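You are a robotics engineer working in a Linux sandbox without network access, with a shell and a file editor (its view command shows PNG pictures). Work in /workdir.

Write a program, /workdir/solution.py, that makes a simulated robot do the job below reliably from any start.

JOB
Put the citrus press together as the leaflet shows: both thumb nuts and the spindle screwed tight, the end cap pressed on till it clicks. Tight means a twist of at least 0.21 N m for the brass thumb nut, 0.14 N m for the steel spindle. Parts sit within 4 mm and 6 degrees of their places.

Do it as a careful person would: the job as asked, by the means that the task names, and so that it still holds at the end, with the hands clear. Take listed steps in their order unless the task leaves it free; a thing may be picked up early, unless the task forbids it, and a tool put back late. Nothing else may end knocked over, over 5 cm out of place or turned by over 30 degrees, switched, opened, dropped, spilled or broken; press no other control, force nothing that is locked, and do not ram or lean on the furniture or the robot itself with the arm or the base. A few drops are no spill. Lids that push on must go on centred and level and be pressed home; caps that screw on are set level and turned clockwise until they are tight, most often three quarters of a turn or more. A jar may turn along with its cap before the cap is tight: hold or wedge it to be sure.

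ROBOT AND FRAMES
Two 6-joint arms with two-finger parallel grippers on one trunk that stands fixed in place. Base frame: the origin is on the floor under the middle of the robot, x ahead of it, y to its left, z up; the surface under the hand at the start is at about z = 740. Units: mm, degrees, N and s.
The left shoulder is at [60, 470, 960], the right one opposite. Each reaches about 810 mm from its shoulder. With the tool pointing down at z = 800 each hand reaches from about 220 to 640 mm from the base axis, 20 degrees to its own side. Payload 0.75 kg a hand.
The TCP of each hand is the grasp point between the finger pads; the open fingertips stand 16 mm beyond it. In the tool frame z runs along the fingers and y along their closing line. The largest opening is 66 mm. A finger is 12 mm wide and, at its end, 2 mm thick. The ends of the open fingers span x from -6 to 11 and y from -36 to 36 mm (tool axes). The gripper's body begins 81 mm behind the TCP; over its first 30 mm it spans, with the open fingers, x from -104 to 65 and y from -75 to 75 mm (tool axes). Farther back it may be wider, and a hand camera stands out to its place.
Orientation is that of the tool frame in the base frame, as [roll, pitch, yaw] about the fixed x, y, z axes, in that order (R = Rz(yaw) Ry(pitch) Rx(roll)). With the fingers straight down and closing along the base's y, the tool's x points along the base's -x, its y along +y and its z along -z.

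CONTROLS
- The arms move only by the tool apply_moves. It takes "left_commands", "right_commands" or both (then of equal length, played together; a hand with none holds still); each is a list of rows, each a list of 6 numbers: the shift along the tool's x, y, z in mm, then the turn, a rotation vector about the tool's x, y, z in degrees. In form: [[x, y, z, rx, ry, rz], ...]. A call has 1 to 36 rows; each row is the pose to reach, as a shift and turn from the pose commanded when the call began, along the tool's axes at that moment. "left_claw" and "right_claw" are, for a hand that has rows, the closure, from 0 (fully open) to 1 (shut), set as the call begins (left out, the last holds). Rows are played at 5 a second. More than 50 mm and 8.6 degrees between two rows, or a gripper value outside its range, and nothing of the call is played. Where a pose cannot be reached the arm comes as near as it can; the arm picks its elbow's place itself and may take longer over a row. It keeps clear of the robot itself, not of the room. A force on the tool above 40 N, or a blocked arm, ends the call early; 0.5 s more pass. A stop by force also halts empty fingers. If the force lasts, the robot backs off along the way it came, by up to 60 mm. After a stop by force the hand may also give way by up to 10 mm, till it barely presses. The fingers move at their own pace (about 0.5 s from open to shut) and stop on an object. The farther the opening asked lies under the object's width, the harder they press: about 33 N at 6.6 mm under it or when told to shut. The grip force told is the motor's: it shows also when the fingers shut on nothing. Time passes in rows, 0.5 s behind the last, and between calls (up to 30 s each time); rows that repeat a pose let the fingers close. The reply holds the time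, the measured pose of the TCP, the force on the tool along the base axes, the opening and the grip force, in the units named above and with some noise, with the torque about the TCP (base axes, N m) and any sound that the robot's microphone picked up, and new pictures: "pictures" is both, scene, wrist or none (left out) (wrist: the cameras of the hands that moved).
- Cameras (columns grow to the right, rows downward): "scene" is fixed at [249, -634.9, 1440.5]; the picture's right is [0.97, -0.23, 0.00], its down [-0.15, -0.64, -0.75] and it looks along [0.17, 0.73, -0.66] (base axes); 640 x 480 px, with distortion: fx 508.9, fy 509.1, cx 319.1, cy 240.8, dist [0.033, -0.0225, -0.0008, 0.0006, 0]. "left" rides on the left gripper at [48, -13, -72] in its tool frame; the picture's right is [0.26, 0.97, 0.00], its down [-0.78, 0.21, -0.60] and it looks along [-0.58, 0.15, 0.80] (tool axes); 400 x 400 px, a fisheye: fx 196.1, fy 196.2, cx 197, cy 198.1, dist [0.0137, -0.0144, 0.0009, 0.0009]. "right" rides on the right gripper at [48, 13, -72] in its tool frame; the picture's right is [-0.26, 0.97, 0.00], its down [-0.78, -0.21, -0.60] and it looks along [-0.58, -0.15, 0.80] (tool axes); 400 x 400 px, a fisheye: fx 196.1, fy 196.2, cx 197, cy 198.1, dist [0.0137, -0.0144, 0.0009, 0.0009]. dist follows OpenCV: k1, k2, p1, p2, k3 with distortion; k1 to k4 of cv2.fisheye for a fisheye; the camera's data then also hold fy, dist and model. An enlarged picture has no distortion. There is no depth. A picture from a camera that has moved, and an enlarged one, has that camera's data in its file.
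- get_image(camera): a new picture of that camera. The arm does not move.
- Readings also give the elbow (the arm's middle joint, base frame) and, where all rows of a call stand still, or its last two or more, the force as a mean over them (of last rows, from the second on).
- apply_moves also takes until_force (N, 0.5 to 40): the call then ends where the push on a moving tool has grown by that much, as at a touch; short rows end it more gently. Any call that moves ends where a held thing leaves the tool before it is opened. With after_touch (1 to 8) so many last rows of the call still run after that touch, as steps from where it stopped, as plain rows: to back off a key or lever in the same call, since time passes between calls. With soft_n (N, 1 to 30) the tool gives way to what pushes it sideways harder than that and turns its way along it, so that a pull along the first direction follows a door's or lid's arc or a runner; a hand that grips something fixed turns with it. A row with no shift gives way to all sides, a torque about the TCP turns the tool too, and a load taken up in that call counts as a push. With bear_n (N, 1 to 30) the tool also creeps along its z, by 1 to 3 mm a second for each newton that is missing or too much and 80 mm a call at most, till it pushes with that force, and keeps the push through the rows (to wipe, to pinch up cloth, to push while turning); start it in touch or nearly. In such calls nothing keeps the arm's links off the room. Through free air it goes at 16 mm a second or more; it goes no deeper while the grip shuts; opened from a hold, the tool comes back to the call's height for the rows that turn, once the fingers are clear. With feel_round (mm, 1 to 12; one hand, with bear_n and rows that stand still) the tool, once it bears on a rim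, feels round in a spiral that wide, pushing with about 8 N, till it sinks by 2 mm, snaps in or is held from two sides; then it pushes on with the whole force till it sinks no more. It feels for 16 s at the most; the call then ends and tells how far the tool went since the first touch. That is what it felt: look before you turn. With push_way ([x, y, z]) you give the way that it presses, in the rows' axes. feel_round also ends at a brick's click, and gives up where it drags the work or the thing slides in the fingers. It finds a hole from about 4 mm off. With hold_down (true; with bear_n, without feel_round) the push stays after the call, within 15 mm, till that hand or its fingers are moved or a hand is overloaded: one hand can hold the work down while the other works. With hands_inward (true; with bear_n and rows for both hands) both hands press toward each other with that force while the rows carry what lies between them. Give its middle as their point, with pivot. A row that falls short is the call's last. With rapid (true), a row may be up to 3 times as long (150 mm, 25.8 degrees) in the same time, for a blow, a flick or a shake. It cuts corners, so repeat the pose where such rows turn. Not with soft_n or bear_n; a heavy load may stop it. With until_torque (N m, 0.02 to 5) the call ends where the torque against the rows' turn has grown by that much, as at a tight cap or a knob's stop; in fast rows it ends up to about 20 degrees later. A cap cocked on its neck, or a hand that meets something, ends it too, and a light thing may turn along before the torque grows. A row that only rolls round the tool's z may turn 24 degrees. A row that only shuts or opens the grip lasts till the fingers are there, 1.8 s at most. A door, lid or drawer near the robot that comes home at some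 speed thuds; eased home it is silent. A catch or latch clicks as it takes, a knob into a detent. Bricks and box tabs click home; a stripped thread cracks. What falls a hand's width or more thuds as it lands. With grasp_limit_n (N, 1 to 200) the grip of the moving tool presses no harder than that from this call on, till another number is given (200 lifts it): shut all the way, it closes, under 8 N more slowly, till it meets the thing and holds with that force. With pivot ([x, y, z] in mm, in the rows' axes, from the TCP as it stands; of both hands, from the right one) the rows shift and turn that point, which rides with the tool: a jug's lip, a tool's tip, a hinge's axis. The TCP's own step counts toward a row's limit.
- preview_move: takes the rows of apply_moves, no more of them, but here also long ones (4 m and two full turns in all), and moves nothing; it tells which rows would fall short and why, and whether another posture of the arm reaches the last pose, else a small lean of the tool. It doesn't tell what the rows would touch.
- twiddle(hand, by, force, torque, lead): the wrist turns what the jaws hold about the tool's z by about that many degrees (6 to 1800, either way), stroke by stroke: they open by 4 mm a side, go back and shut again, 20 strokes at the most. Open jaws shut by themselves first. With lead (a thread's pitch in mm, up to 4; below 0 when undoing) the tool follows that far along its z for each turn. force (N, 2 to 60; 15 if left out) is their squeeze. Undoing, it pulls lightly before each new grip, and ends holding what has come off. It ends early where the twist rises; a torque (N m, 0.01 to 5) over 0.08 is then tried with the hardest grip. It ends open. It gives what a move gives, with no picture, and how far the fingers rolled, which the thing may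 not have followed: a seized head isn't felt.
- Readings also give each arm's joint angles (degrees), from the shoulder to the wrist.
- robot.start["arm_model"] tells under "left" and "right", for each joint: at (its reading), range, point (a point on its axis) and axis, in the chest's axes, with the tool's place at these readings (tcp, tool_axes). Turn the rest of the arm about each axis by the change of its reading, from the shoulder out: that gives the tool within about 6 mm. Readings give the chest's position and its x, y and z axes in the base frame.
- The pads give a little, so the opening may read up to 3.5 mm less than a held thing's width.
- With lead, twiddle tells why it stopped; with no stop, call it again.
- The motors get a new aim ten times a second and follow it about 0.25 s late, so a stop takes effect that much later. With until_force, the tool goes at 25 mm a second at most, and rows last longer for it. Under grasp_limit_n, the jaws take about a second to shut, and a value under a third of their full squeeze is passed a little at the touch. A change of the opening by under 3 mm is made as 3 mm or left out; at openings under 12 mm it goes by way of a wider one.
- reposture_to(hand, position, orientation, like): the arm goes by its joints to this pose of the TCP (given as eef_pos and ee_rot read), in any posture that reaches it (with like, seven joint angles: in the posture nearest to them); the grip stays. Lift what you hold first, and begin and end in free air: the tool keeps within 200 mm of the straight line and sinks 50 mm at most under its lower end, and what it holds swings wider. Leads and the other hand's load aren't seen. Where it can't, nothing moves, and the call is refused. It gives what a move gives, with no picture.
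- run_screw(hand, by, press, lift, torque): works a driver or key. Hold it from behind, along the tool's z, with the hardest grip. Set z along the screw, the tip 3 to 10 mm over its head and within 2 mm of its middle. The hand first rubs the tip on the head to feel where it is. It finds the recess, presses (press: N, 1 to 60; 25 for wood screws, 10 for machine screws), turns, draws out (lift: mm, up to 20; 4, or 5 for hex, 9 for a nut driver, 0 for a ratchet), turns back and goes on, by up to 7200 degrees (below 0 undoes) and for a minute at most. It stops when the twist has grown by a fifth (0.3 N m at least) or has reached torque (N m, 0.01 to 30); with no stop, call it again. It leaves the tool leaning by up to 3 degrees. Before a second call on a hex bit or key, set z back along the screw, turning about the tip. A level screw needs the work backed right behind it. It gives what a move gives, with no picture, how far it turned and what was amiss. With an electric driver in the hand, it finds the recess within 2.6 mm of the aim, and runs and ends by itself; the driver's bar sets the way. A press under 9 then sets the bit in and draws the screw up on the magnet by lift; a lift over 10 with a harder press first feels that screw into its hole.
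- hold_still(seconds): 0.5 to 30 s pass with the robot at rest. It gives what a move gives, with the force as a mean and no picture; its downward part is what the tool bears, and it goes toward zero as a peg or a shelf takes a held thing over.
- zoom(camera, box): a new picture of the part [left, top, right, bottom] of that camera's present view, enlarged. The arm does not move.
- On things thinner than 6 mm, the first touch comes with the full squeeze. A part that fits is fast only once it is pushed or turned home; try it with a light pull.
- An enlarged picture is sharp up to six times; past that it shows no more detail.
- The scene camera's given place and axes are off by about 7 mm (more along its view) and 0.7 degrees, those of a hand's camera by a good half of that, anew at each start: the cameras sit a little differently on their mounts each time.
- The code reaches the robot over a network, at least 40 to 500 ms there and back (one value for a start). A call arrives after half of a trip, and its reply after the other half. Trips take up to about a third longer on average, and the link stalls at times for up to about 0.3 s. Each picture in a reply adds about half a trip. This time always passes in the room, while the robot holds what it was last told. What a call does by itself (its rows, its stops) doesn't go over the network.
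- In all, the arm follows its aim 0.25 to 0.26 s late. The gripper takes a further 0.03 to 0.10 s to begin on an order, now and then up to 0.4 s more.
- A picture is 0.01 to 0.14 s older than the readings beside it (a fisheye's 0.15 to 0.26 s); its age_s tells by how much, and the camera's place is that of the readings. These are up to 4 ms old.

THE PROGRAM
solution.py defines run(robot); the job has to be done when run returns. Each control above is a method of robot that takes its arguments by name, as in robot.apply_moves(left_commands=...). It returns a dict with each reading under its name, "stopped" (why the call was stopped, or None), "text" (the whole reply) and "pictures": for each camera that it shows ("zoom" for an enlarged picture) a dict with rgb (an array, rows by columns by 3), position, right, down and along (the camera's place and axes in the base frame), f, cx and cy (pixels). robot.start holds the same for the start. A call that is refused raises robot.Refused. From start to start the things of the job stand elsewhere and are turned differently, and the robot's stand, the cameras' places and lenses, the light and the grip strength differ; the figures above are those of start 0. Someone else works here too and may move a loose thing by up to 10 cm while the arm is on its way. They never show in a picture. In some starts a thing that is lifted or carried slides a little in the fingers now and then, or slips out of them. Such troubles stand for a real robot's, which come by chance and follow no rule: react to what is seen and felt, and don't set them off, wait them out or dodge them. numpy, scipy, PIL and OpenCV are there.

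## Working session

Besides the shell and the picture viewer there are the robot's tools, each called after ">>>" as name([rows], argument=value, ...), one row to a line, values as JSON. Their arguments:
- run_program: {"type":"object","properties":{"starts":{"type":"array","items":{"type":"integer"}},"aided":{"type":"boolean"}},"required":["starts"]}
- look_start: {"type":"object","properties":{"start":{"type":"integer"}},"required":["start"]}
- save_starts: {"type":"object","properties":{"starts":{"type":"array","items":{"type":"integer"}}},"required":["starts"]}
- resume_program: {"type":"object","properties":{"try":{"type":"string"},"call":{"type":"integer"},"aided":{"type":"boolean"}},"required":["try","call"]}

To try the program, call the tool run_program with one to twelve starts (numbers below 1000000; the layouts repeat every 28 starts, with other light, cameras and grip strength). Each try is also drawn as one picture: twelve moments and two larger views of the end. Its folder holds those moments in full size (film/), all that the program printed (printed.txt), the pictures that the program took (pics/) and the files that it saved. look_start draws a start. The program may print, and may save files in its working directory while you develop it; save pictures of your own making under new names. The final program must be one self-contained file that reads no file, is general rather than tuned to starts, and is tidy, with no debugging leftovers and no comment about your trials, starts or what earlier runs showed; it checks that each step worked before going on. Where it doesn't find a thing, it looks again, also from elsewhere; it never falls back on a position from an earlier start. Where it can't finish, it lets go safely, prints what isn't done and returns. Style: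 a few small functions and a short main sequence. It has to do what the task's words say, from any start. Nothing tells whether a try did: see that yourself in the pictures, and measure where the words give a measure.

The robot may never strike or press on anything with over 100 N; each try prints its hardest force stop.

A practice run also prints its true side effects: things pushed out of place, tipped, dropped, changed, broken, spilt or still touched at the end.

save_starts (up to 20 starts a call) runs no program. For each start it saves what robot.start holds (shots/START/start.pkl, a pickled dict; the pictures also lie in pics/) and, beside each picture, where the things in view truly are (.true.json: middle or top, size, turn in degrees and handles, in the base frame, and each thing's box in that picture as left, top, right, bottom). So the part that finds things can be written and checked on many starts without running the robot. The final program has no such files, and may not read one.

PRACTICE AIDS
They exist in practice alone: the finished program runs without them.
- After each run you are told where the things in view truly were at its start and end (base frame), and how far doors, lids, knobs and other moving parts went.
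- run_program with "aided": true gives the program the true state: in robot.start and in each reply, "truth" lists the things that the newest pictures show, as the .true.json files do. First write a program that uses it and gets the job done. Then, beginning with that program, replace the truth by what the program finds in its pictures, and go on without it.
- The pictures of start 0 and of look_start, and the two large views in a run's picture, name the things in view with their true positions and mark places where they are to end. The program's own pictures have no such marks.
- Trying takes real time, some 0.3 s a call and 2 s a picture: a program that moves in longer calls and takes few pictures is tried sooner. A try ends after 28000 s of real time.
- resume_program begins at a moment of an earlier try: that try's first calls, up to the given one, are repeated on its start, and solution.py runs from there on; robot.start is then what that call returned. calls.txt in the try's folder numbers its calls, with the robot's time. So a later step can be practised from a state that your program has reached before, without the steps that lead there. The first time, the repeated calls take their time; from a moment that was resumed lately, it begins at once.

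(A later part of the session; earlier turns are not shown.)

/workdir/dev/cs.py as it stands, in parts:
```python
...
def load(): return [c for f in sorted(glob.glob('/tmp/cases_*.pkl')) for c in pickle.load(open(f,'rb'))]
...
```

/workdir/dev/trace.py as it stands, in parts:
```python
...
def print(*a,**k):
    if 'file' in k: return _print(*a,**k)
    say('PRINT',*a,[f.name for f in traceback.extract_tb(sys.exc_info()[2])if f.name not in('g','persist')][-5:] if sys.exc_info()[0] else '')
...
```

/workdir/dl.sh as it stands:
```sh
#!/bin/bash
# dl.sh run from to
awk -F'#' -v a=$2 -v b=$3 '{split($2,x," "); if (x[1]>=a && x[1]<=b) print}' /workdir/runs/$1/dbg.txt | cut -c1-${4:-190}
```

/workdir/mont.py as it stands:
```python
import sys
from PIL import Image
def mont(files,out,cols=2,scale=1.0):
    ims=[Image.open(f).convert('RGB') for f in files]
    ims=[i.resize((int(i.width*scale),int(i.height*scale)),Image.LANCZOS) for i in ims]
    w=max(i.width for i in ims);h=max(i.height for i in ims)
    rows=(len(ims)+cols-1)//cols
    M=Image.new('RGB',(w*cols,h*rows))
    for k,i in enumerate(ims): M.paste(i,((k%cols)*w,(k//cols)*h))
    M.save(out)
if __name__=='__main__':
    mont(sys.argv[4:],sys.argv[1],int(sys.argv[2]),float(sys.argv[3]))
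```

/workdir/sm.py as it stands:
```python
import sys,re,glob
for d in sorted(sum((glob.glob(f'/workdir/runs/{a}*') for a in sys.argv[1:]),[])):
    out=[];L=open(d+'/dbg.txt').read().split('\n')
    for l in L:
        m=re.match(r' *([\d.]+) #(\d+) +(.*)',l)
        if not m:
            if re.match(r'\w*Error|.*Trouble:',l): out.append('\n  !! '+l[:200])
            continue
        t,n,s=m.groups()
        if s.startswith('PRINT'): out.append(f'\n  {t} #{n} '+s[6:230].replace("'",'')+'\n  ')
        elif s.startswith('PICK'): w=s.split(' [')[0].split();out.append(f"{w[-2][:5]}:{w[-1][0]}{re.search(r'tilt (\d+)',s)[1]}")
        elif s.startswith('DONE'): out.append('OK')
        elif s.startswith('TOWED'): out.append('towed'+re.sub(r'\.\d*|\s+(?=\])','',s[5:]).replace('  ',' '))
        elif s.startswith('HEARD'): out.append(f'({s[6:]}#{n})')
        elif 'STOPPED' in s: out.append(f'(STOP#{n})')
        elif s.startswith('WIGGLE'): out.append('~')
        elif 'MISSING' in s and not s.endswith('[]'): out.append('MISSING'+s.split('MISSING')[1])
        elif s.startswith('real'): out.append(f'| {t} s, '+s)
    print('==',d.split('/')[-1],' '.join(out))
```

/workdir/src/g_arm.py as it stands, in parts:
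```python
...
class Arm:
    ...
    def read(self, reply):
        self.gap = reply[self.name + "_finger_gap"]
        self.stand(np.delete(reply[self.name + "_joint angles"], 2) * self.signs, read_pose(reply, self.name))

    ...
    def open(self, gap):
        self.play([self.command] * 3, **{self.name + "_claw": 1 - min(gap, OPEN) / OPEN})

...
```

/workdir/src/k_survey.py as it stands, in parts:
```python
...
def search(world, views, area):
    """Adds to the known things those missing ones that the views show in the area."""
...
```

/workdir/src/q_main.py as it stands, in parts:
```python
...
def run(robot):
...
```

View /tmp/m.png

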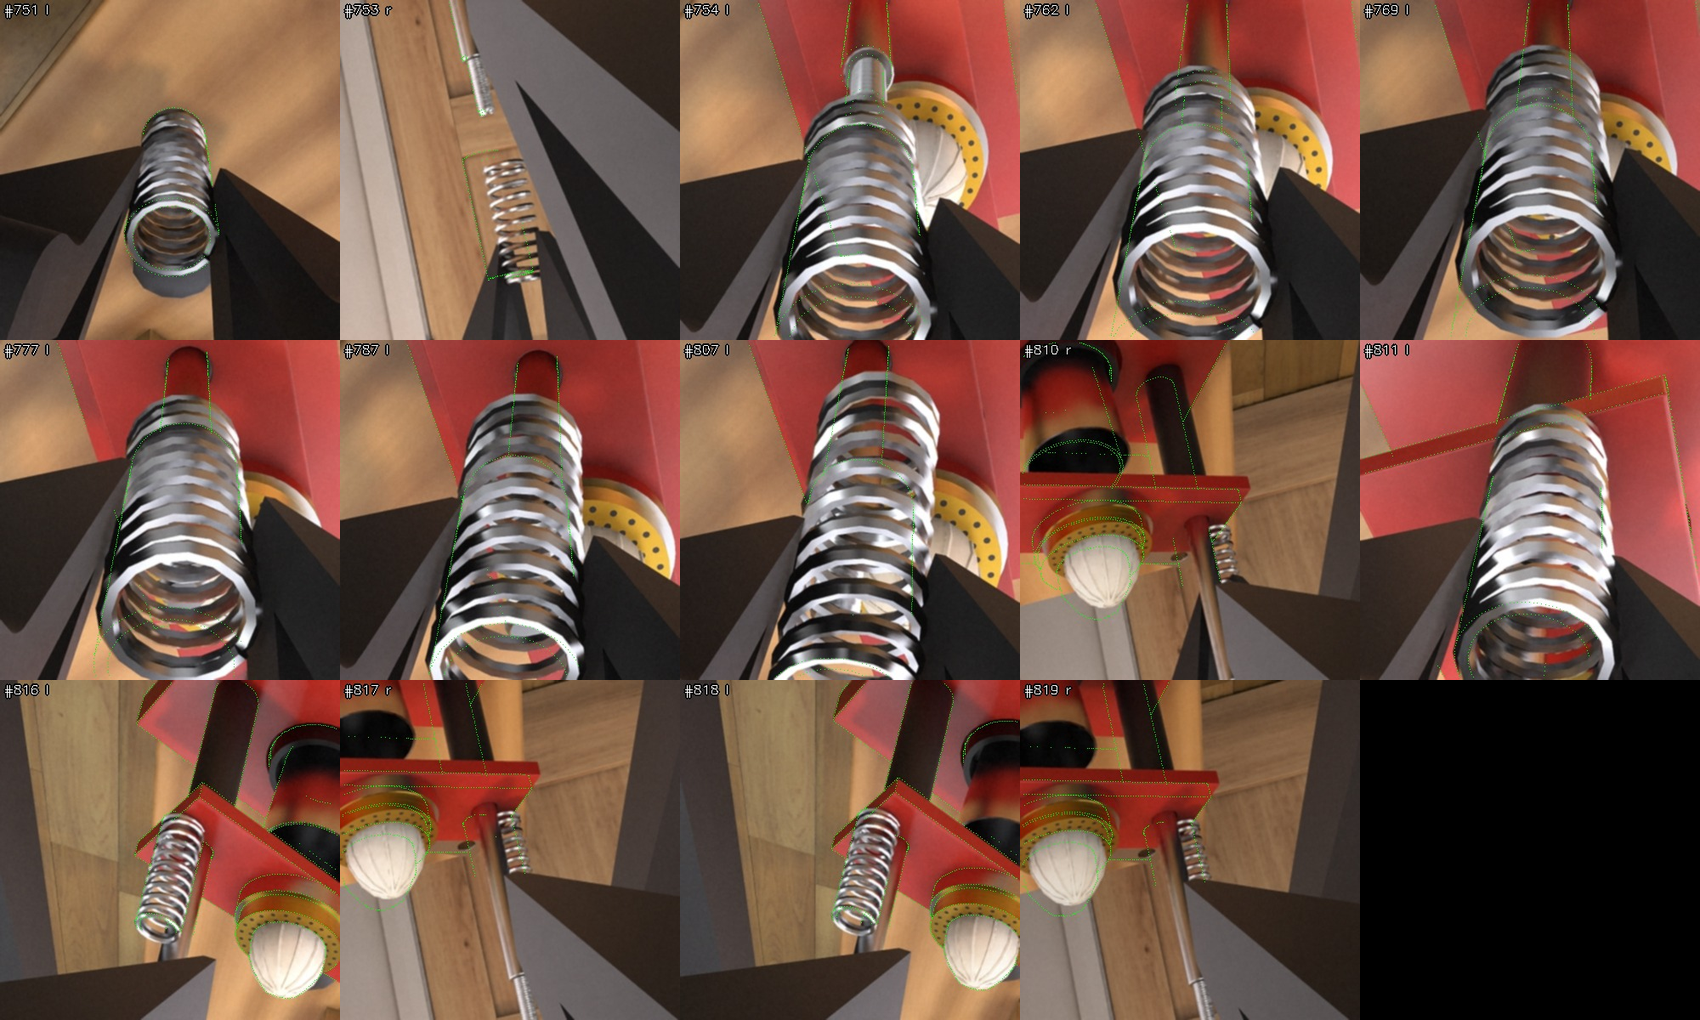

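View /tmp/m2.png

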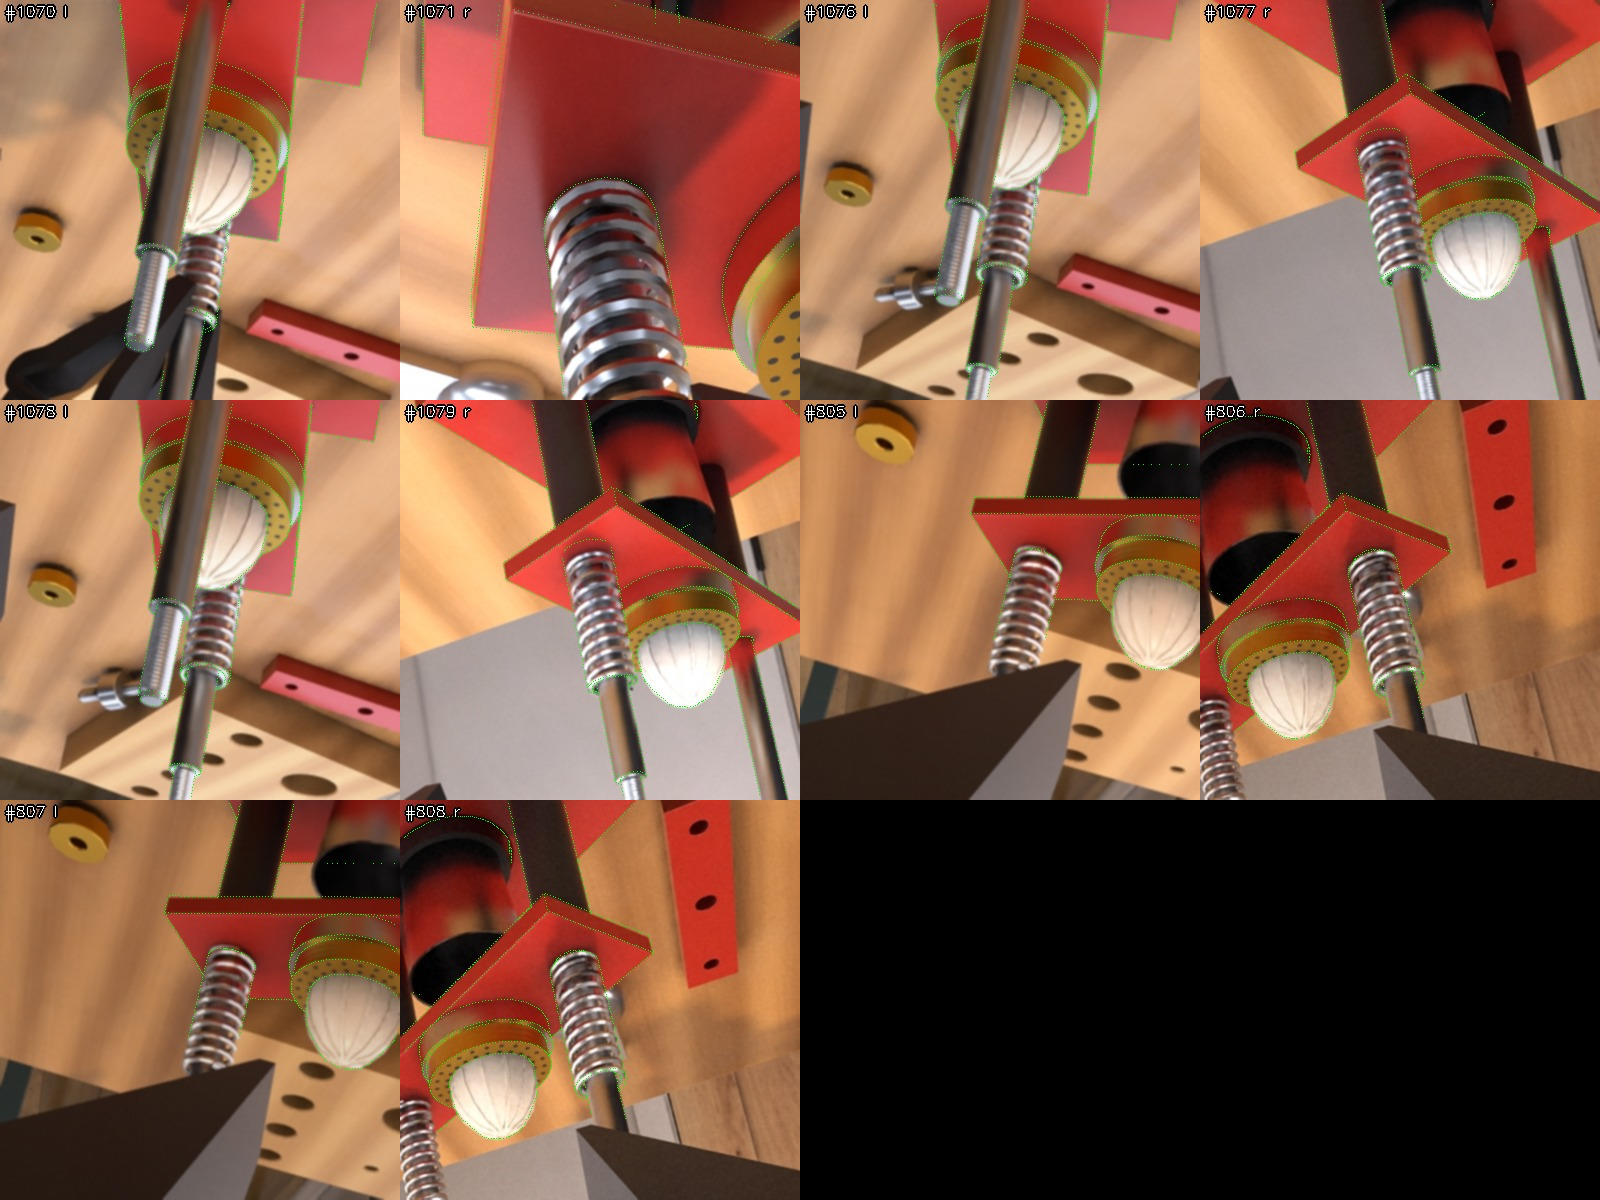

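```bash
cd /workdir; cat dev/replay.py; cat dev/cases.py; cat dev/w4.py; python3 - <<'E'
import re,glob,subprocess
fs=[]
for d in sorted(glob.glob('runs/032_*'))+['runs/031_start3']:
    L=open(d+'/dbg.txt').read().split('\n')
    for i,l in enumerate(L):
        if 'gate 235 spring' in l:
            j=i
            while 'PICK' not in L[j]: j-=1
            ns=[re.search(r'#(\d+)',x)[1] for x in L[j:i] if 'look' in x and 'r30' in x][2:4]
            fs+=[f'{d}/v{int(n):04d}.jpg' for n in ns]
print(len(fs))
subprocess.run(['python3','mont.py','/tmp/m.png','6','0.66']+fs[:30])
E
```

```text
import json
def replies(run):
    "yields (n, control, reply or picture)"
    log=[l for l in pickle.load(open(f'{run}/log.pkl','rb'))];k=0;files=iter(sorted(glob.glob(f'{run}/pics/*_zoom.json'),key=lambda f:int(f.split('/')[-1].split('_')[0])))
    for line in open(f'{run}/calls.txt'):
        n,_,_,c=line.split()[:4];n=int(n)
        if c=='zoom':
            f=next(files);p=json.load(open(f));p['rgb']=cv2.imread(f[:-4]+'png')[...,::-1];yield n,c,p
        elif k<len(log): yield n,c,log[k][3];k+=1
def views_of(run,w,upto=10**9):
    for n,c,r in replies(run):
        if n>upto: break
        if c=='zoom':
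            a=min(w.arms,key=lambda a:norm((tool_at(a.side,a.reading)@a.given_mount)[:3,3]-r['position']))
            a.stand(a.reading,camera_pose(r)@inv(a.given_mount));v=View(r,a);v.n=n;yield a,v
        else:
            for a in w.arms: a.read(r)
class Replay:
    "plays back a run's replies whatever is asked"
    class Refused(Exception): pass
    def __init__(s,run,start=None):
        s.start=start or pickle.load(open(f'/workdir/shots/{int(run.split("start")[-1].split("_")[0])}/start.pkl','rb'));s.it=replies(run)
    def __getattr__(s,c):
        def f(**k):
            n,got,r=next(s.it)
            if got!=c: raise SystemExit(f'replay diverged at {n}: asked {c}, recorded {got}')
            return {'pictures':{'zoom':r}} if c=='zoom' else r
        return f
# cases.py RUN: replays a run with its own program and stores every fit of examine()
import sys,glob,pickle,os,types
RUN='/workdir/runs/'+sys.argv[1]
src=open(RUN+'/solution.py').read().split('def overlay(')[0];exec(src);exec(open('/workdir/dev/replay.py').read())
CASES=[];_fit=fit;_ex=World.examine;ON=[0]
def fit(view,kind,e,d,others,tries=0):
    s=_fit(view,kind,e,d,others,tries)
    if ON[0] and s:
        th=ON[0];CASES.append(dict(n=N[0],kind=kind.name,e=e,d=d,tries=tries,others=[(o.kind.name,o.pose) for o in others],cam=view.camera.pose,f=view.focal,c=view.centre,arm=view.camera.arm.name,
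          arms=[(st.arm.side,st.joints,g) for st,g in view.arms],file=N[1],seen=tuple(s),state=[('table' if t.parent is W[0].table else 'base' if t.parent is W[0].base else 'held' if t.parent is view.camera.arm else 'other') for t in W[0].things if t not in others][0],main=norm(view.camera.pose[:3,:3]@carry(e,kind.bounds.middle)+view.camera.pose[:3,3]-th[0])<kind.bounds.radius+3))
    return s
def examine(self,arm,centre,radius,tries=2):
    W[0]=self;ON[0]=(centre,radius);r=_ex(self,arm,centre,radius,tries);ON[0]=0;return r
World.examine=examine;W=[0];N=[0,0]
files=iter(sorted(glob.glob(f'{RUN}/pics/*_zoom.png'),key=lambda f:int(f.split('/')[-1].split('_')[0])))
class R(Replay):
    def __getattr__(s,c):
        f=Replay.__getattr__(s,c)
        def g(**k):
            r=f(**k);N[0]+=1
            if c=='zoom': N[1]=next(files)
            return r
        return g
try: run(R(RUN))
except (SystemExit,StopIteration) as e: print(e)
print(len(CASES),N);pickle.dump(CASES,open(f'/tmp/cases_{sys.argv[1]}.pkl','wb'))
# refits a lathe outline
__name__='x';exec(open('/workdir/dev/cs.py').read())
C=load();K=[k for n,k in KN.items() if n.endswith(sys.argv[1])][0]
cs=[c for c in C if c['kind']==K.name and c['main'] and c['seen'][4]>70 and not ('start2' in c['file'] and c['n']>591)];cs=cs[::1+len(cs)//36];V=[FV(c) for c in cs]
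def make(o): return Kind(K.name,K.colour,[Lathe(o)],roughness=.3)
def score(o,poses=None):
    k=make(o);t=[]
    for i,(c,v) in enumerate(zip(cs,V)):
        d=c['d'] if c['state'] in('table','base') else c['d']+spread(.7,2)
        s=fit_from(np.zeros(6),v,k,c['e'],d,others(c));t.append(s.found-.015*s.surprise if s else 0)
    return np.mean(t)
o=np.array(eval(sys.argv[2]),float);groups=eval(sys.argv[3]);best=score(o);print(len(cs),best)
for step in(.8,.4,.4):
    for g in groups:
        for sg in(1,-1):
            while 1:
                p=o.copy()
                for i,j in g:p[i,j]+=sg*step
                s=score(p)
                if s<=best+.001:break
                o,best=p,s
    print(best,o.round(1).tolist(),flush=True)
k=make(o);sheet([show(c,k,fit(v,k,c['e'],c['d'],others(c),2).pose,c['state']) for c,v in list(zip(cs,V))[::2][:8]],4,'/workdir/v/a.jpg')
36
```

View /tmp/m.png

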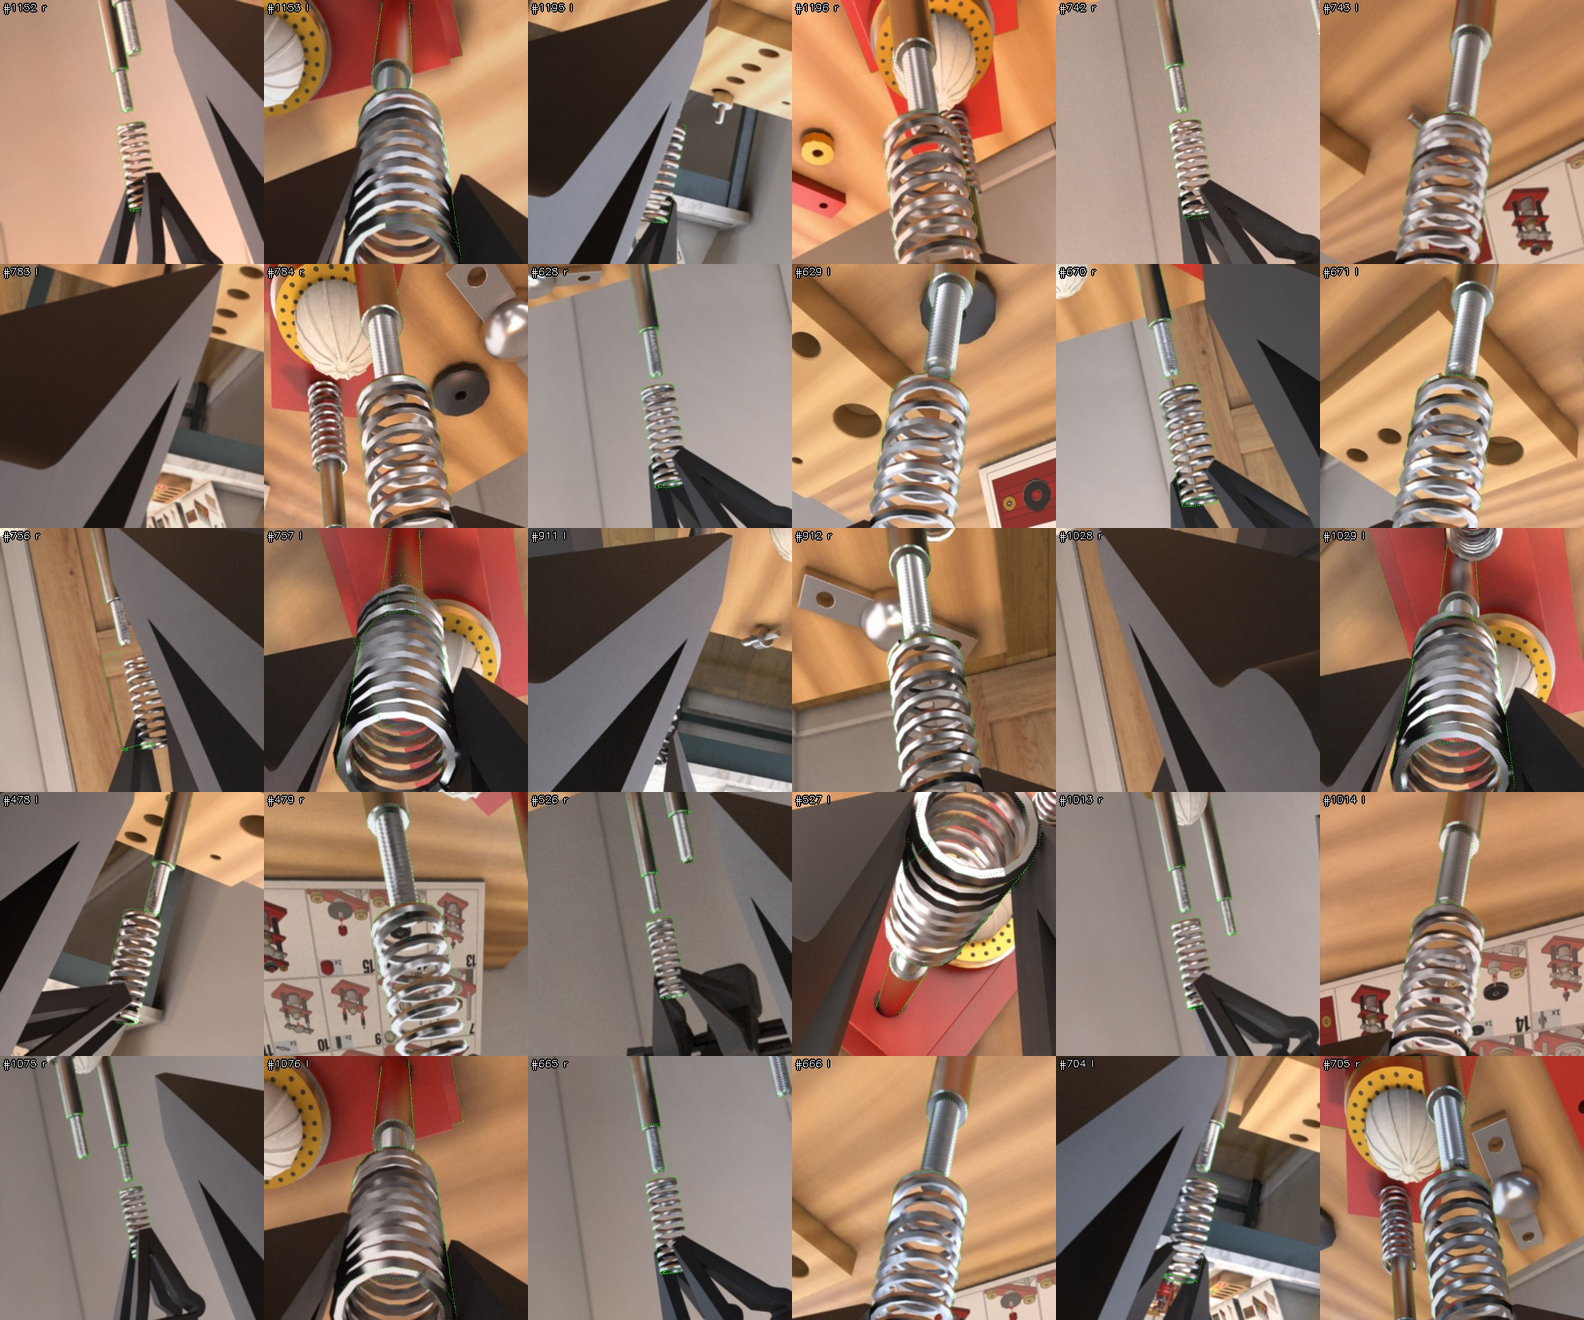

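```bash
cd /workdir; ./dl.sh 032_start9 250 260 200; ./dl.sh 032_start11 334 343 200; cat > /tmp/q.py <<'E'
import pickle,sys,numpy as np
np.set_printoptions(precision=1,suppress=True,linewidth=200)
L=pickle.load(open(f'/workdir/runs/{sys.argv[1]}/log.pkl','rb'))
a,b=int(sys.argv[2]),int(sys.argv[3])
for c,k,before,r,n in L:
    if a<=n<=b:
        side='left' if 'left_commands' in k or k.get('hand')=='left' else 'right';i=side=='right'
        print(n,c,side,len(k.get(side+'_commands',[])),{x:y for x,y in k.items() if 'commands' not in x},'cmd',before[i][0],'read',before[i][1],'->',r[side+'_joint angles'],r[side+'_ft_force'],r[side+'_finger_gap'],r['time_s'])
        if len(sys.argv)>4: print('   ',r['text'][:int(sys.argv[4])])
E
python3 /tmp/q.py 032_start9 255 258 300;python3 /tmp/q.py 032_start11 338 341 300
```

```text
 363.5 #250     go l by [  2.   -2.2 -10. ] err [-1.8  1.5  3.3] 0.48 F [-3.  4.  9.] T
 366.9 #252     go l by [ 0.  0. 25.] err [-1.1 -0.2  3.5] 0.22 F [ 0.  1. -3.] 
 368.7 #253     go l by [ 4.6 -0.3 66.9] err [0.5 0.4 3. ] 0.18 F [-0.  0. -3.] 
 368.7 #254   look l r91 bracket 0.86 n356 s0.8; bridge 0.97 n34 s0.9
 374.6 #255     follow l 22 to [ 11. -24. 126. -51.  77.  94.] dq [-0.2  0.2 -0.9  0.7  0.  -1.4]
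 374.6 #255 TOW 58.0 116 25 66 from [484.22 -74.33] 90 expect [452.66  16.97] 102
 382.3 #257 PRINT Trouble: the left arm went another way ['tow', 'approach', 'travel', 'follow', 'follow']
 385.7 #259     go l by [ 0.  0. 15.] err [ 3.4 -1.1  0.7] 0.48 F [-1.  0. -2.] 
 389.7 #260     follow l 15 to [ 11. -24. 126. -51.  77.  94.] dq [-0.3  0.2 -0.5  0.7  0.1 -0.8]
 407.9 #334     go r by [ 0.  0. 25.] err [ 2.  -1.2  1.4] 0.16 F [ 2.  2. -3.] 
 409.5 #335     go r by [-1.8  4.  68.9] err [ 1.8 -0.4 -0.6] 0.14 F [ 1.  1. -3.] 
 409.5 #336   look r r51 dish 0.80 n361 s0.5; plate 0.50 n83 s0.7
 412.8 #337 TOW -58.0 130 35 72 from [612.22 -77.64] -92 expect [567.08   1.34] -73
 425.8 #340 PRINT Trouble: the left arm went another way ['tow', 'approach', 'travel', 'follow', 'follow']
 433.7 #342     follow l 29 to [ 10. -32. 132. -53.  66.  85.] dq [-2.1  1.5 -3.3  3.   0.1 -4.5]
255 apply_moves left 23 {} cmd [-46.9  11.3 115.8   0.1  50.3 -40.7] read [-47.   11.9 116.2   0.1  51.3 -40.7] -> [-11.1, -24.2, 0.0, 124.7, 49.8, 76.4, -98.2] [3.6, -0.2, 0.8] 65.9 374.6
    time_s: 374.6
left_eef_pos: [333.8, 372.5, 1072.3]
left_ee_rot: [173.0, 48.4, 100.9]
left_ft_force: [3.6, -0.2, 0.8]
left_ft_torque: [0.07, -0.03, 0.08]
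left_finger_gap: 65.9
left_grasp_force: 0.0
left_joint angles: [-11.1, -24.2, 0.0, 124.7, 49.8, 76.4, -98.2]
left_elbow: [-7.9, 457.0, 1257.9]
righ
256 apply_moves left 22 {} cmd [ 11.5 -24.7 125.7 -50.8  75.8  99.7] read [ 11.1 -24.3 124.7 -49.8  76.3  98.1] -> [37.0, 14.8, 0.0, 88.5, 72.1, 2.2, -84.0] [-2.8, 1.3, 1.1] 65.9 381.1
    time_s: 381.1
left_eef_pos: [550.7, 91.6, 1117.8]
left_ee_rot: [141.5, 72.1, 101.0]
left_ft_force: [-2.8, 1.3, 1.1]
left_ft_torque: [-0.03, 0.07, -0.06]
left_finger_gap: 65.9
left_grasp_force: 0.2
left_joint angles: [37.0, 14.8, 0.0, 88.5, 72.1, 2.2, -84.0]
left_elbow: [167.0, 389.2, 1234.9]
left ha
257 hold_still right 0 {'seconds': 0.5} cmd [ 46.1 -16.3 109.1  -4.2  54.8   1. ] read [ 46.2 -15.5 109.4  -4.3  55.2   1.3] -> [46.2, -15.5, 0.0, 109.4, -4.2, 55.2, 1.2] [-0.1, 0.5, -0.5] 65.9 382.3
    time_s: 382.3
left_eef_pos: [550.9, 91.6, 1118.1]
left_ee_rot: [141.2, 72.1, 100.8]
left_ft_force: [-1.9, 2.1, 0.9]
left_mean force: [-3.16, 1.89, 1.18]
left_ft_torque: [-0.02, 0.06, -0.05]
left_finger_gap: 65.9
left_grasp_force: 0.1
left_joint angles: [37.0, 14.8, 0.0, 88.5, 72.0, 2.1, -84.0]
left_
258 apply_moves left 3 {'left_claw': np.float64(0.0)} cmd [-36.9  14.2  88.3 -72.2   1.4  84.1] read [-37.   14.8  88.5 -72.    2.   84. ] -> [37.0, 14.8, 0.0, 88.4, 72.0, 2.1, -84.0] [-2.9, 1.7, 1.5] 65.9 383.7
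    time_s: 383.7
left_eef_pos: [551.0, 91.5, 1118.3]
left_ee_rot: [141.1, 72.1, 100.7]
left_ft_force: [-2.9, 1.7, 1.5]
left_mean force: [-2.64, 2.0, 1.0]
left_ft_torque: [-0.05, 0.05, -0.07]
left_finger_gap: 65.9
left_grasp_force: 0.0
left_joint angles: [37.0, 14.8, 0.0, 88.4, 72.0, 2.1, -84.0]
left_el
338 apply_moves left 36 {} cmd [ 10.  -32.1 131.7 -53.1  65.9  84.8] read [  9.6 -31.6 132.  -52.5  65.4  84.3] -> [31.5, 33.5, 0.0, 63.3, -105.3, 0.2, 98.2] [-3.5, 1.2, 1.7] 45.5 422.3
    time_s: 422.3
left_eef_pos: [666.6, 98.6, 1119.5]
left_ee_rot: [133.1, 80.3, 101.4]
left_ft_force: [-3.5, 1.2, 1.7]
left_ft_torque: [-0.02, -0.03, 0.03]
left_finger_gap: 45.5
left_grasp_force: 0.1
left_joint angles: [31.5, 33.5, 0.0, 63.3, -105.3, 0.2, 98.2]
left_elbow: [243.0, 357.2, 1177.0]
left h
339 apply_moves left 2 {} cmd [ -38.9   46.    48.2  145.   -12.5 -142.7] read [-31.5  33.4  63.3 105.3   0.3 -98.2] -> [32.8, 35.5, 0.0, 62.6, -104.3, 0.2, 97.9] [-3.4, 0.9, 2.8] 45.5 424.7
    time_s: 424.7
left_eef_pos: [663.2, 81.4, 1100.2]
left_ee_rot: [141.4, 79.8, 108.3]
left_ft_force: [-3.4, 0.9, 2.8]
left_ft_torque: [0.04, 0.01, 0.0]
left_finger_gap: 45.5
left_grasp_force: 0.0
left_joint angles: [32.8, 35.5, 0.0, 62.6, -104.3, 0.2, 97.9]
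left_elbow: [247.1, 349.1, 1170.0]
right_eef
340 hold_still right 0 {'seconds': 0.5} cmd [ 53.  -20.7 117.4 -22.6  47.5  40.3] read [ 53.2 -19.6 117.7 -22.9  47.3  40.9] -> [53.2, -19.6, 0.0, 117.7, -22.8, 47.3, 40.8] [1.6, 1.4, 0.9] 66.0 425.8
    time_s: 425.8
left_eef_pos: [663.3, 81.3, 1100.3]
left_ee_rot: [141.3, 79.8, 108.2]
left_ft_force: [-3.5, 1.3, 2.6]
left_mean force: [-3.1, 1.25, 2.3]
left_ft_torque: [0.05, 0.03, -0.02]
left_finger_gap: 45.5
left_grasp_force: 0.1
left_joint angles: [32.8, 35.5, 0.0, 62.5, -104.3, 0.2, 97.9]
left_el
341 apply_moves left 3 {'left_claw': np.float64(0.31212121212121213)} cmd [-32.9  34.3  61.5 104.2   0.3 -98. ] read [-32.8  35.5  62.5 104.3   0.2 -97.9] -> [32.8, 35.5, 0.0, 62.5, -104.3, 0.2, 97.9] [-2.3, 0.2, 1.7] 45.5 426.9
    time_s: 426.9
left_eef_pos: [663.4, 81.3, 1100.4]
left_ee_rot: [141.2, 79.9, 108.2]
left_ft_force: [-2.3, 0.2, 1.7]
left_mean force: [-2.59, 1.1, 2.26]
left_ft_torque: [0.01, -0.04, -0.01]
left_finger_gap: 45.5
left_grasp_force: 0.0
left_joint angles: [32.8, 35.5, 0.0, 62.5, -104.3, 0.2, 97.9]
left_
```

```bash
cd /workdir; cat > /tmp/q2.py <<'E'
import pickle,sys,glob,numpy as np
np.set_printoptions(precision=0,suppress=True,linewidth=200)
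n=0;rp=[]
for d in sorted(glob.glob('/workdir/runs/03[12]_*')):
    try:L=pickle.load(open(d+'/log.pkl','rb'))
    except: continue
    for j,(c,k,before,r,m) in enumerate(L[:-1]):
        for i in (0,1):
            a,b=before[i][1],L[j+1][2][i][1]
            if a[4]*b[4]<0: n+=1;print(d[-8:],m,'lr'[i],a,b)
        if c=='reposture_to': rp.append(r['time_s']-L[j-1][3]['time_s'])
print(n,len(rp),np.median(rp))
E
python3 /tmp/q2.py | tail -42; python3 /tmp/q.py 032_start9 256 256 1500 | tail -12
```

```text
2_start7 636 l [-48.   4. 122. -75. -43.  55.] [ -5. -29. 121. -24.  67.  51.]
2_start7 639 l [ -5. -29. 121. -24.  67.  51.] [-57.  20. 119. -61. -28.  42.]
2_start7 666 l [ -46.   -2.  111. -117.  -37.  100.] [ -5. -29. 121. -24.  67.  51.]
2_start7 737 l [ -5. -30. 122. -25.  67.  51.] [-58.  20. 117. -62. -29.  43.]
2_start7 776 l [-12.  -7. 115. 112. -36. -95.] [ -5. -30. 122. -25.  67.  51.]
2_start7 859 r [ 28. -20. 121.  47.  46. -64.] [ 32.  -3. 133. 135. -31. -87.]
2_start7 870 r [ 33.   0. 135. 146. -41. -89.] [53. 41. 67. -2. 45. 11.]
2_start8 208 l [ 11. -26. 126. -53.  76.  87.] [ -58.   42.   54. -131.  -34.  116.]
2_start8 232 l [ -62.   20.   89. -109.  -31.   88.] [ 10. -25. 123. -49.  78.  87.]
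2_start8 235 l [ 10. -25. 123. -49.  78.  87.] [ -61.   22.   86. -112.  -32.   91.]
2_start8 257 l [ -68.    5.  111. -101.  -36.   76.] [  7. -22. 119. -45.  81.  88.]
2_start8 260 l [  7. -22. 119. -45.  81.  88.] [-32.  11. 111.  63. -27. -57.]
2_start8 279 l [-30.   5. 119.  62. -30. -55.] [  7. -21. 118. -42.  82.  87.]
2_start8 295 l [-10.  39.  83. -58.  31.  72.] [-46.  -0. 128.   4. -21.  -9.]
2_start8 312 l [-46.  -0. 127.   4. -19. -10.] [  7. -21. 117. -42.  83.  86.]
2_start8 327 l [-29.  50.  56. -29.  29.  29.] [-46.  -4. 126.   6. -18. -12.]
2_start8 343 l [-46.  -5. 126.   8. -18. -13.] [  7. -21. 118. -42.  82.  87.]
2_start8 356 l [-34.  56.  48. -60.  28.  62.] [ -28.   -1.  109.  108.  -34. -101.]
2_start8 384 l [ -28.   -1.  109.  107.  -33. -100.] [  4. -20. 117. -35.  77.  77.]
2_start8 388 r [ 41. -18. 114.   6.  51. -11.] [ -2.  16. 124. -61. -32.  40.]
2_start8 424 r [  73.   16.   86.  123.  -36. -111.] [ 28. -15. 113.  35.  60. -63.]
2_start8 493 r [22. 52. 45. -9. 68. 29.] [ 58.  21. 125. -33. -28.  21.]
2_start8 506 r [ 58.  21. 125. -32. -29.  20.] [ 29. -15. 113.  34.  60. -62.]
2_start8 1073 r [ 29. -15. 113.  35.  59. -63.] [ 10.   2. 156. -73. -38.  29.]
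2_start8 1086 r [  9.   2. 155. -75. -40.  30.] [ 37.  14. 103. -50.  10. -55.]
2_start8 1224 r [ 28. -15. 113.  35.  60. -63.] [  49.   21.  111. -129.  -47.   73.]
2_start8 1236 r [  49.   22.  111. -129.  -47.   74.] [ 59.  39.  42.   6.  64. -10.]
2_start9 326 l [ 11. -24. 126. -51.  76. 100.] [ -56.   29.   75. -115.  -27.  113.]
2_start9 349 l [-53.  11. 105. -90. -21.  87.] [  9. -25. 123. -45.  76.  95.]
2_start9 390 r [ 64.  53.  53.  20.  42. -41.] [  47.   26.  103.  137.  -29. -118.]
2_start9 400 r [  47.   26.  103.  137.  -29. -119.] [ 38. -17. 114.  15.  50. -33.]
2_start9 401 l [  8. -25. 124. -45.  75.  94.] [-38.  14. 106.  70. -27. -53.]
2_start9 423 l [-34.  -4. 129.  64. -31. -44.] [  5. -23. 119. -38.  78.  91.]
2_start9 426 l [  5. -23. 119. -38.  78.  91.] [ -65.   26.   81. -108.  -59.   90.]
2_start9 444 l [ -68.   17.   95. -106.  -60.   84.] [  3. -21. 116. -34.  81.  93.]
2_start9 515 r [ 38. -18. 114.  15.  50. -33.] [ 27.  -6. 150. -84. -41.  43.]
2_start9 552 r [  51.   25.   67. -145.  -45.  130.] [ 28. -14. 113.  37.  58. -72.]
2_start9 555 r [ 28. -14. 113.  37.  58. -72.] [ 22.  34.  92. -78. -24.  60.]
2_start9 589 r [  72.   40.   47.  148.  -39. -148.] [ 28. -14. 113.  37.  58. -72.]
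2_start9 1039 r [ 28. -14. 113.  37.  58. -72.] [ 56.   1. 133. 125. -38. -87.]
2_start9 1050 r [ 56.   1. 134. 125. -38. -87.] [61. 36. 44. -8. 63.  7.]
202 54 0.9000000000000004
left hand out of reach, approached as far as the arm can: row 16 (row 16: the arm can't take that pose from this posture; short by 19.0 mm and 2.0 degrees)
right_eef_pos: [331.3, -204.7, 1074.2]
right_ee_rot: [-175.8, 31.0, -132.5]
right_ft_force: [0.4, 0.9, -0.4]
right_ft_torque: [0.01, 0.0, 0.0]
right_finger_gap: 65.9
right_grasp_force: 0.0
right_joint angles: [46.2, -15.5, 0.0, 109.4, -4.2, 55.2, 1.2]
right_elbow: [43.9, -487.1, 1265.0]
left joints allow a turn about the tool's z of: [150.0, -270.0]
chest position: [-0.1, 0.0, 959.9]
chest axes: [[1.0, 0.0, 0.0], [0.0, 1.0, 0.0], [0.0, 0.0, 1.0]]
```

```bash
cd /workdir; cat > /tmp/q3.py <<'E'
import pickle,sys,glob,re,collections
keys=collections.Counter();lines=collections.Counter()
for d in sorted(glob.glob('/workdir/runs/03[12]_*')):
    try:L=pickle.load(open(d+'/log.pkl','rb'))
    except: continue
    for c,k,before,r,m in L:
        keys.update(r.keys())
        for l in r['text'].split('\n'):
            if 'reach' in l: print(d[-8:],m,l[:200],len(k.get('left_commands',k.get('right_commands',[]))))
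            lines[re.sub(r'[-\d.]+','',l)[:70]]+=1
print(keys);print([x for x in lines.most_common() if x[1]<5000])
E
python3 /tmp/q3.py | cut -c1-2500
```

```text
1_start5 1083 right hand out of reach, approached as far as the arm can: row 6 (row 6: the arm is stretched; short by 26.0 mm and 4.0 degrees) 7
_start11 338 left hand out of reach, approached as far as the arm can: row 31 (row 31: the arm can't take that pose from this posture; short by 16.0 mm and 2.0 degrees) 36
2_start9 220 left hand out of reach, approached as far as the arm can: row 2 (row 2: the arm would meet the robot's body; short by 3.0 mm and 0.0 degrees) 4
2_start9 256 left hand out of reach, approached as far as the arm can: row 16 (row 16: the arm can't take that pose from this posture; short by 19.0 mm and 2.0 degrees) 22
2_start9 608 right hand out of reach, approached as far as the arm can: row 3 (row 3: the arm would meet the robot's body; short by 3.0 mm and 0.0 degrees) 5
Counter({'stopped': 9042, 'text': 9042, 'time_s': 9042, 'left_eef_pos': 9042, 'left_ee_rot': 9042, 'left_ft_force': 9042, 'left_ft_torque': 9042, 'left_finger_gap': 9042, 'left_grasp_force': 9042, 'left_joint angles': 9042, 'left_elbow': 9042, 'right_eef_pos': 9042, 'right_ee_rot': 9042, 'right_ft_force': 9042, 'right_ft_torque': 9042, 'right_finger_gap': 9042, 'right_grasp_force': 9042, 'right_joint angles': 9042, 'right_elbow': 9042, 'chest position': 9042, 'chest axes': 9042, "left joints allow a turn about the tool's z of": 6798, "right joints allow a turn about the tool's z of": 2181, 'left_mean force': 1977, 'right_mean force': 1977, 'stops so far': 198, 'heard': 11, 'stopped in row 3 (left hand)': 6, 'stopped in row 21 (left hand)': 3, 'left hand out of reach, approached as far as the arm can': 3, 'stopped in row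 10 (left hand)': 2, 'stopped in row 12 (left hand)': 2, 'stopped in row 20 (left hand)': 2, 'right hand out of reach, approached as far as the arm can': 2, 'stopped in row 6 (left hand)': 2, 'stopped in row 11 (left hand)': 1, 'stopped in row 15 (left hand)': 1, 'stopped in row 2 (left hand)': 1, 'stopped in row 5 (right hand)': 1, 'stopped in row 5 (left hand)': 1, 'stopped in row 4 (left hand)': 1, 'stopped in row 1 (right hand)': 1, 'stopped in row 4 (right hand)': 1})
[("right joints allow a turn about the tool's z of: [, ]", 2181), ('left_mean force: [, , ]', 1977), ('right_mean force: [, , ]', 1977), ('stops so far: , the hardest at  N', 198), ('stopped in row  (left hand): the held thing left the tool; the command', 21), ('heard: snap', 7), ('heard: thud', 3), ('left hand out of reach, approached as far as the arm can: row  (row : ', 3), ('right hand out of reach, approached as far as the arm can: row  (row :', 2), ('heard: thud, thud', 1), ('stopped in row  (right hand): the force on the tool changed by as much', 1), ('stopped in row  (left hand): the force on the tool changed by as much ', 1), ('stopped in row  (right hand): the force on the tool passed its limit a', 1), ('stopped in row  (right hand): the held thing left the tool; the comman', 1)]
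```

```bash
cd /workdir; python3 sm.py 032_start12 032_start6 032_start7 | cut -c1-420; grep -n "left the tool" -B7 runs/032_start12/dbg.txt | grep -v PRINT | cut -c1-150 | head -60
```

```text
== 032_start12 MISSING ['sleeve'] beake:l0 nut:l0 handw:l0 handw:l0 towed [407 76] -129 towed [380 89] -147 dish:l45 OK beake:l50 OK MISSING ['sleeve'] sleev:r62 OK MISSING ['sleeve'] 
  668.0 #370 Trouble: the sleeve was not found [put_in, fetch]
   sleev:l55 OK brack:l10 ~ OK cone:r0 cone:l60 OK nut:l25 sieve:r0 sieve:l0 OK reame:r0 reame:l0 OK sprin:l35 OK sprin:r35 
  1469.6 #808 Trouble: the spring does not sit in its place [put_in, release, inspect]
   OK plate:l0 OK bridg:l0 OK nut:l0 OK (STOP#1080) 
  1920.0 #1080 Trouble: stopped in row 3 (left hand): the held thing left the tool; the commanded pose is now the measured one [screw_on, nip_up, roll]
   OK (STOP#1203) 
  2089.2 #1203 Trouble: stopped in row 3 (left hand): the held thing left the tool; the commanded pose is now the measured one [screw_on, nip_up, roll]
   OK (STOP#1312) 
  2236.9 #1312 Trouble: stopped in row 3 (left hand): the held thing left the tool; the commanded pose is now the measured one [screw_on, nip_up, roll]
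   OK OK nut:r25 OK (STOP#1624) 
  2759.6 #1624 Trouble: stopped in row 3 (left hand): the held thing left the tool; the commanded pose is now the measured one [screw_on, nip_up, roll]
   OK (STOP#1737) 
  2919.1 #1737 Trouble: stopped in row 3 (left hand): the held thing left the tool; the commanded pose is now the measured one [screw_on, nip_up, roll]
   OK OK spind:r90 
  3107.8 #1863 Trouble: the fingers shut to 0.0 mm on the spindle [fetch, set_down, pick, grasp, shut]
   spind:r125 spind:r70 OK OK handw:l0 OK cap:l37 OK (snap#2195) OK 
  3714.8 #2201 The press is put together. 
   | 3714.8 s, real 4176 s cpu 399 s 267 MB
== 032_start6 towed [430 146] 59 dish:l45 OK beake:l60 OK sleev:r55 OK sleev:l55 OK brack:l10 ~ OK cone:l45 OK sieve:l0 OK reame:l0 OK sprin:r55 OK sprin:l55 OK plate:l0 ~ ~ ~ ~ 
  895.0 #637 Trouble: the press plate does not go in [put_in, pass_gate]
   plate:l0 (STOP#733) 
  988.3 #733 Trouble: stopped in row 3 (left hand): the held thing left the tool; the commanded pose is now the measured one [go, go, follow, follow, play]
   plate:l0 ~ ~ ~ ~ 
  1147.0 #888 Trouble: the press plate does not go in [put_in, pass_gate]
   (STOP#895) 
  1160.0 #895 Trouble: stopped in row 5 (left hand): the held thing left the tool; the commanded pose is now the measured one [go, go, follow, follow, play]
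   plate:l25 ~ OK bridg:l0 (STOP#1054) (thud#1054) 
  1328.6 #1054 Trouble: stopped in row 6 (left hand): the held thing left the tool; the commanded pose is now the measured one [fetch, travel, follow, follow, play]
   bridg:l0 OK nut:l0 OK OK nut:l0 OK OK spind:r55 OK OK handw:l35 OK cap:r37 cap:l0 OK (snap#1642) OK 
  2237.2 #1648 The press is put together. 
   | 2237.2 s, real 2694 s cpu 289 s 274 MB
== 032_start7 beake:l25 cap:l37 nut:l38 dish:l0 brack:l0 towed [550 31] 66 plate:l0 brack:l0 towed [529 109] 90 brack:l25 towed [501 202] 99 towed [470 201] 83 dish:l45 
  662.5 #393 Trouble: the drip dish is not where it was [put_in, fetch, pick, approach, confirm]
   dish:l45 ~ ~ ~ ~ 
  820.6 #522 Trouble: the drip dish does not go in [put_in, pass_gate]
   dish:l45 OK beake:l60 OK sleev:l55 OK sleev:r35 sleev:l62 OK brack:l35 brack:l10 ~ OK cone:r25 cone:l0 OK sieve:l45 OK reame:r0 reame:l35 OK sprin:l35 OK sprin:r35 sprin:l0 OK plate:l25 OK bridg:l0 OK nut:l0 OK OK nut:l0 OK OK spind:r90 spind:l70 ~ OK OK handw:l25 
  2501.2 #1578 Trouble: the handwheel does not sit in its place [put_in, release, inspect]
   handw:l0 OK cap:l37 OK (snap#1730) OK 
  2677.9 #1736 The press is put together. 
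   | 2677.9 s, real 2718 s cpu 320 s 275 MB
899-1909.0 #1073   ROLL 2 twist 0.18 lag 1.7 29.0 21.0 [2.0, -2.2, -1.8]
900-1910.5 #1074   ROLL 2 twist 0.08 lag 0.9 28.7 20.9 [2.4, -3.8, -1.1]
901-1912.0 #1075   ROLL 4 twist 0.13 lag 1.2 28.3 21.1 [4.4, -4.8, 0.4]
902-1913.6 #1076   ROLL 2 twist 0.11 lag 1.3 28.3 20.9 [4.3, -3.9, 0.0]
903-1915.1 #1077   ROLL 2 twist 0.13 lag 1.3 28.3 21.4 [2.2, -3.5, -1.5]
904-1916.6 #1078   ROLL 2 twist 0.15 lag 1.3 28.3 20.9 [3.1, -3.4, -0.7]
905-1918.2 #1079   ROLL 2 twist -0.08 lag -0.2 27.6 21.0 [3.1, -4.5, -0.3]
906:1920.0 #1080 apply_moves STOPPED stopped in row 3 (left hand): the held thing left the tool; the commanded pose is now the measured one
--
963-2077.2 #1196   ROLL 4 twist -0.06 lag 0.4 27.3 17.0 [1.2, -4.0, 3.2]
964-2078.7 #1197   ROLL 4 twist 0.10 lag 0.7 26.9 16.9 [3.2, -6.5, 6.3]
965-2080.2 #1198   ROLL 4 twist -0.11 lag -0.4 24.5 21.1 [-2.5, -1.7, 0.1]
966-2081.8 #1199   ROLL 4 twist -0.11 lag -0.2 23.4 19.1 [-0.1, -3.7, 7.9]
967-2083.8 #1200   ROLL 4 twist -0.22 lag -0.6 21.7 19.6 [-2.9, -0.7, 6.4]
968-2085.3 #1201   ROLL 4 twist -0.11 lag -0.2 20.6 17.2 [-6.7, 2.3, 3.4]
969-2087.3 #1202   ROLL 4 twist 0.13 lag 1.2 19.6 21.0 [-5.2, 0.6, 6.9]
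970:2089.2 #1203 apply_moves STOPPED stopped in row 3 (left hand): the held thing left the tool; the commanded pose is now the measured one
--
1015-2225.6 #1305   ROLL 2 twist 0.24 lag 1.8 29.0 20.4 [6.8, -7.9, 0.9]
1016-2227.2 #1306   ROLL 2 twist 0.09 lag 0.7 28.7 21.3 [3.7, -4.2, -0.8]
1017-2228.9 #1307   ROLL 4 twist 0.04 lag 0.7 28.3 20.5 [6.0, -7.0, -0.3]
1018-2230.4 #1308   ROLL 4 twist 0.16 lag 1.3 28.3 20.9 [5.3, -6.1, -0.3]
1019-2231.9 #1309   ROLL 2 twist 0.09 lag 1.4 28.3 21.1 [7.8, -8.9, 0.6]
1020-2233.4 #1310   ROLL 4 twist -0.04 lag 0.2 27.6 21.1 [4.1, -5.6, 0.6]
1021-2234.9 #1311   ROLL 4 twist 0.05 lag 1.1 26.2 21.5 [4.8, -8.1, -0.3]
1022:2236.9 #1312 apply_moves STOPPED stopped in row 3 (left hand): the held thing left the tool; the commanded pose is now the measured one
--
1275-2748.3 #1617   ROLL 4 twist 0.11 lag 1.2 28.3 20.9 [-0.8, -0.7, -2.7]
1276-2749.9 #1618   ROLL 2 twist 0.14 lag 1.3 28.3 21.3 [0.0, -2.3, -0.1]
1277-2751.4 #1619   ROLL 2 twist 0.14 lag 1.6 28.3 21.5 [2.3, -6.7, 0.2]
1278-2752.9 #1620   ROLL 2 twist 0.15 lag 1.6 28.3 20.6 [-0.3, -1.9, 0.2]
1279-2754.4 #1621   ROLL 2 twist -0.06 lag -0.2 27.6 21.7 [3.0, -6.9, 0.3]
1280-2755.9 #1622   ROLL 4 twist 0.01 lag 0.5 26.9 20.7 [2.2, -7.6, 1.2]
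1281-2757.6 #1623   ROLL 4 twist 0.03 lag 0.7 26.9 21.0 [0.7, -4.8, 0.2]
1282:2759.6 #1624 apply_moves STOPPED stopped in row 3 (left hand): the held thing left the tool; the commanded pose is now the measured one
--
1331-2905.7 #1730   ROLL 4 twist 0.03 lag 0.7 27.3 18.4 [2.3, -5.5, 0.8]
1332-2907.2 #1731   ROLL 4 twist 0.12 lag 0.9 26.9 17.5 [0.8, -5.8, 0.0]
1333-2909.2 #1732   ROLL 2 twist 0.00 lag 0.3 26.2 20.3 [0.2, -3.9, 0.6]
1334-2911.2 #1733   ROLL 4 twist -0.11 lag -0.1 24.1 20.4 [-2.1, -2.0, -0.1]
1335-2912.9 #1734   ROLL 4 twist -0.07 lag -0.0 23.1 18.4 [-2.9, -1.9, 1.9]
1336-2914.9 #1735   ROLL 4 twist -0.11 lag -0.2 21.3 18.8 [-3.6, -0.7, 3.4]
1337-2916.9 #1736   ROLL 4 twist -0.12 lag 0.0 19.9 20.3 [-3.7, 1.6, 1.5]
1338:2919.1 #1737 apply_moves STOPPED stopped in row 3 (left hand): the held thing left the tool; the commanded pose is now the measured one
```

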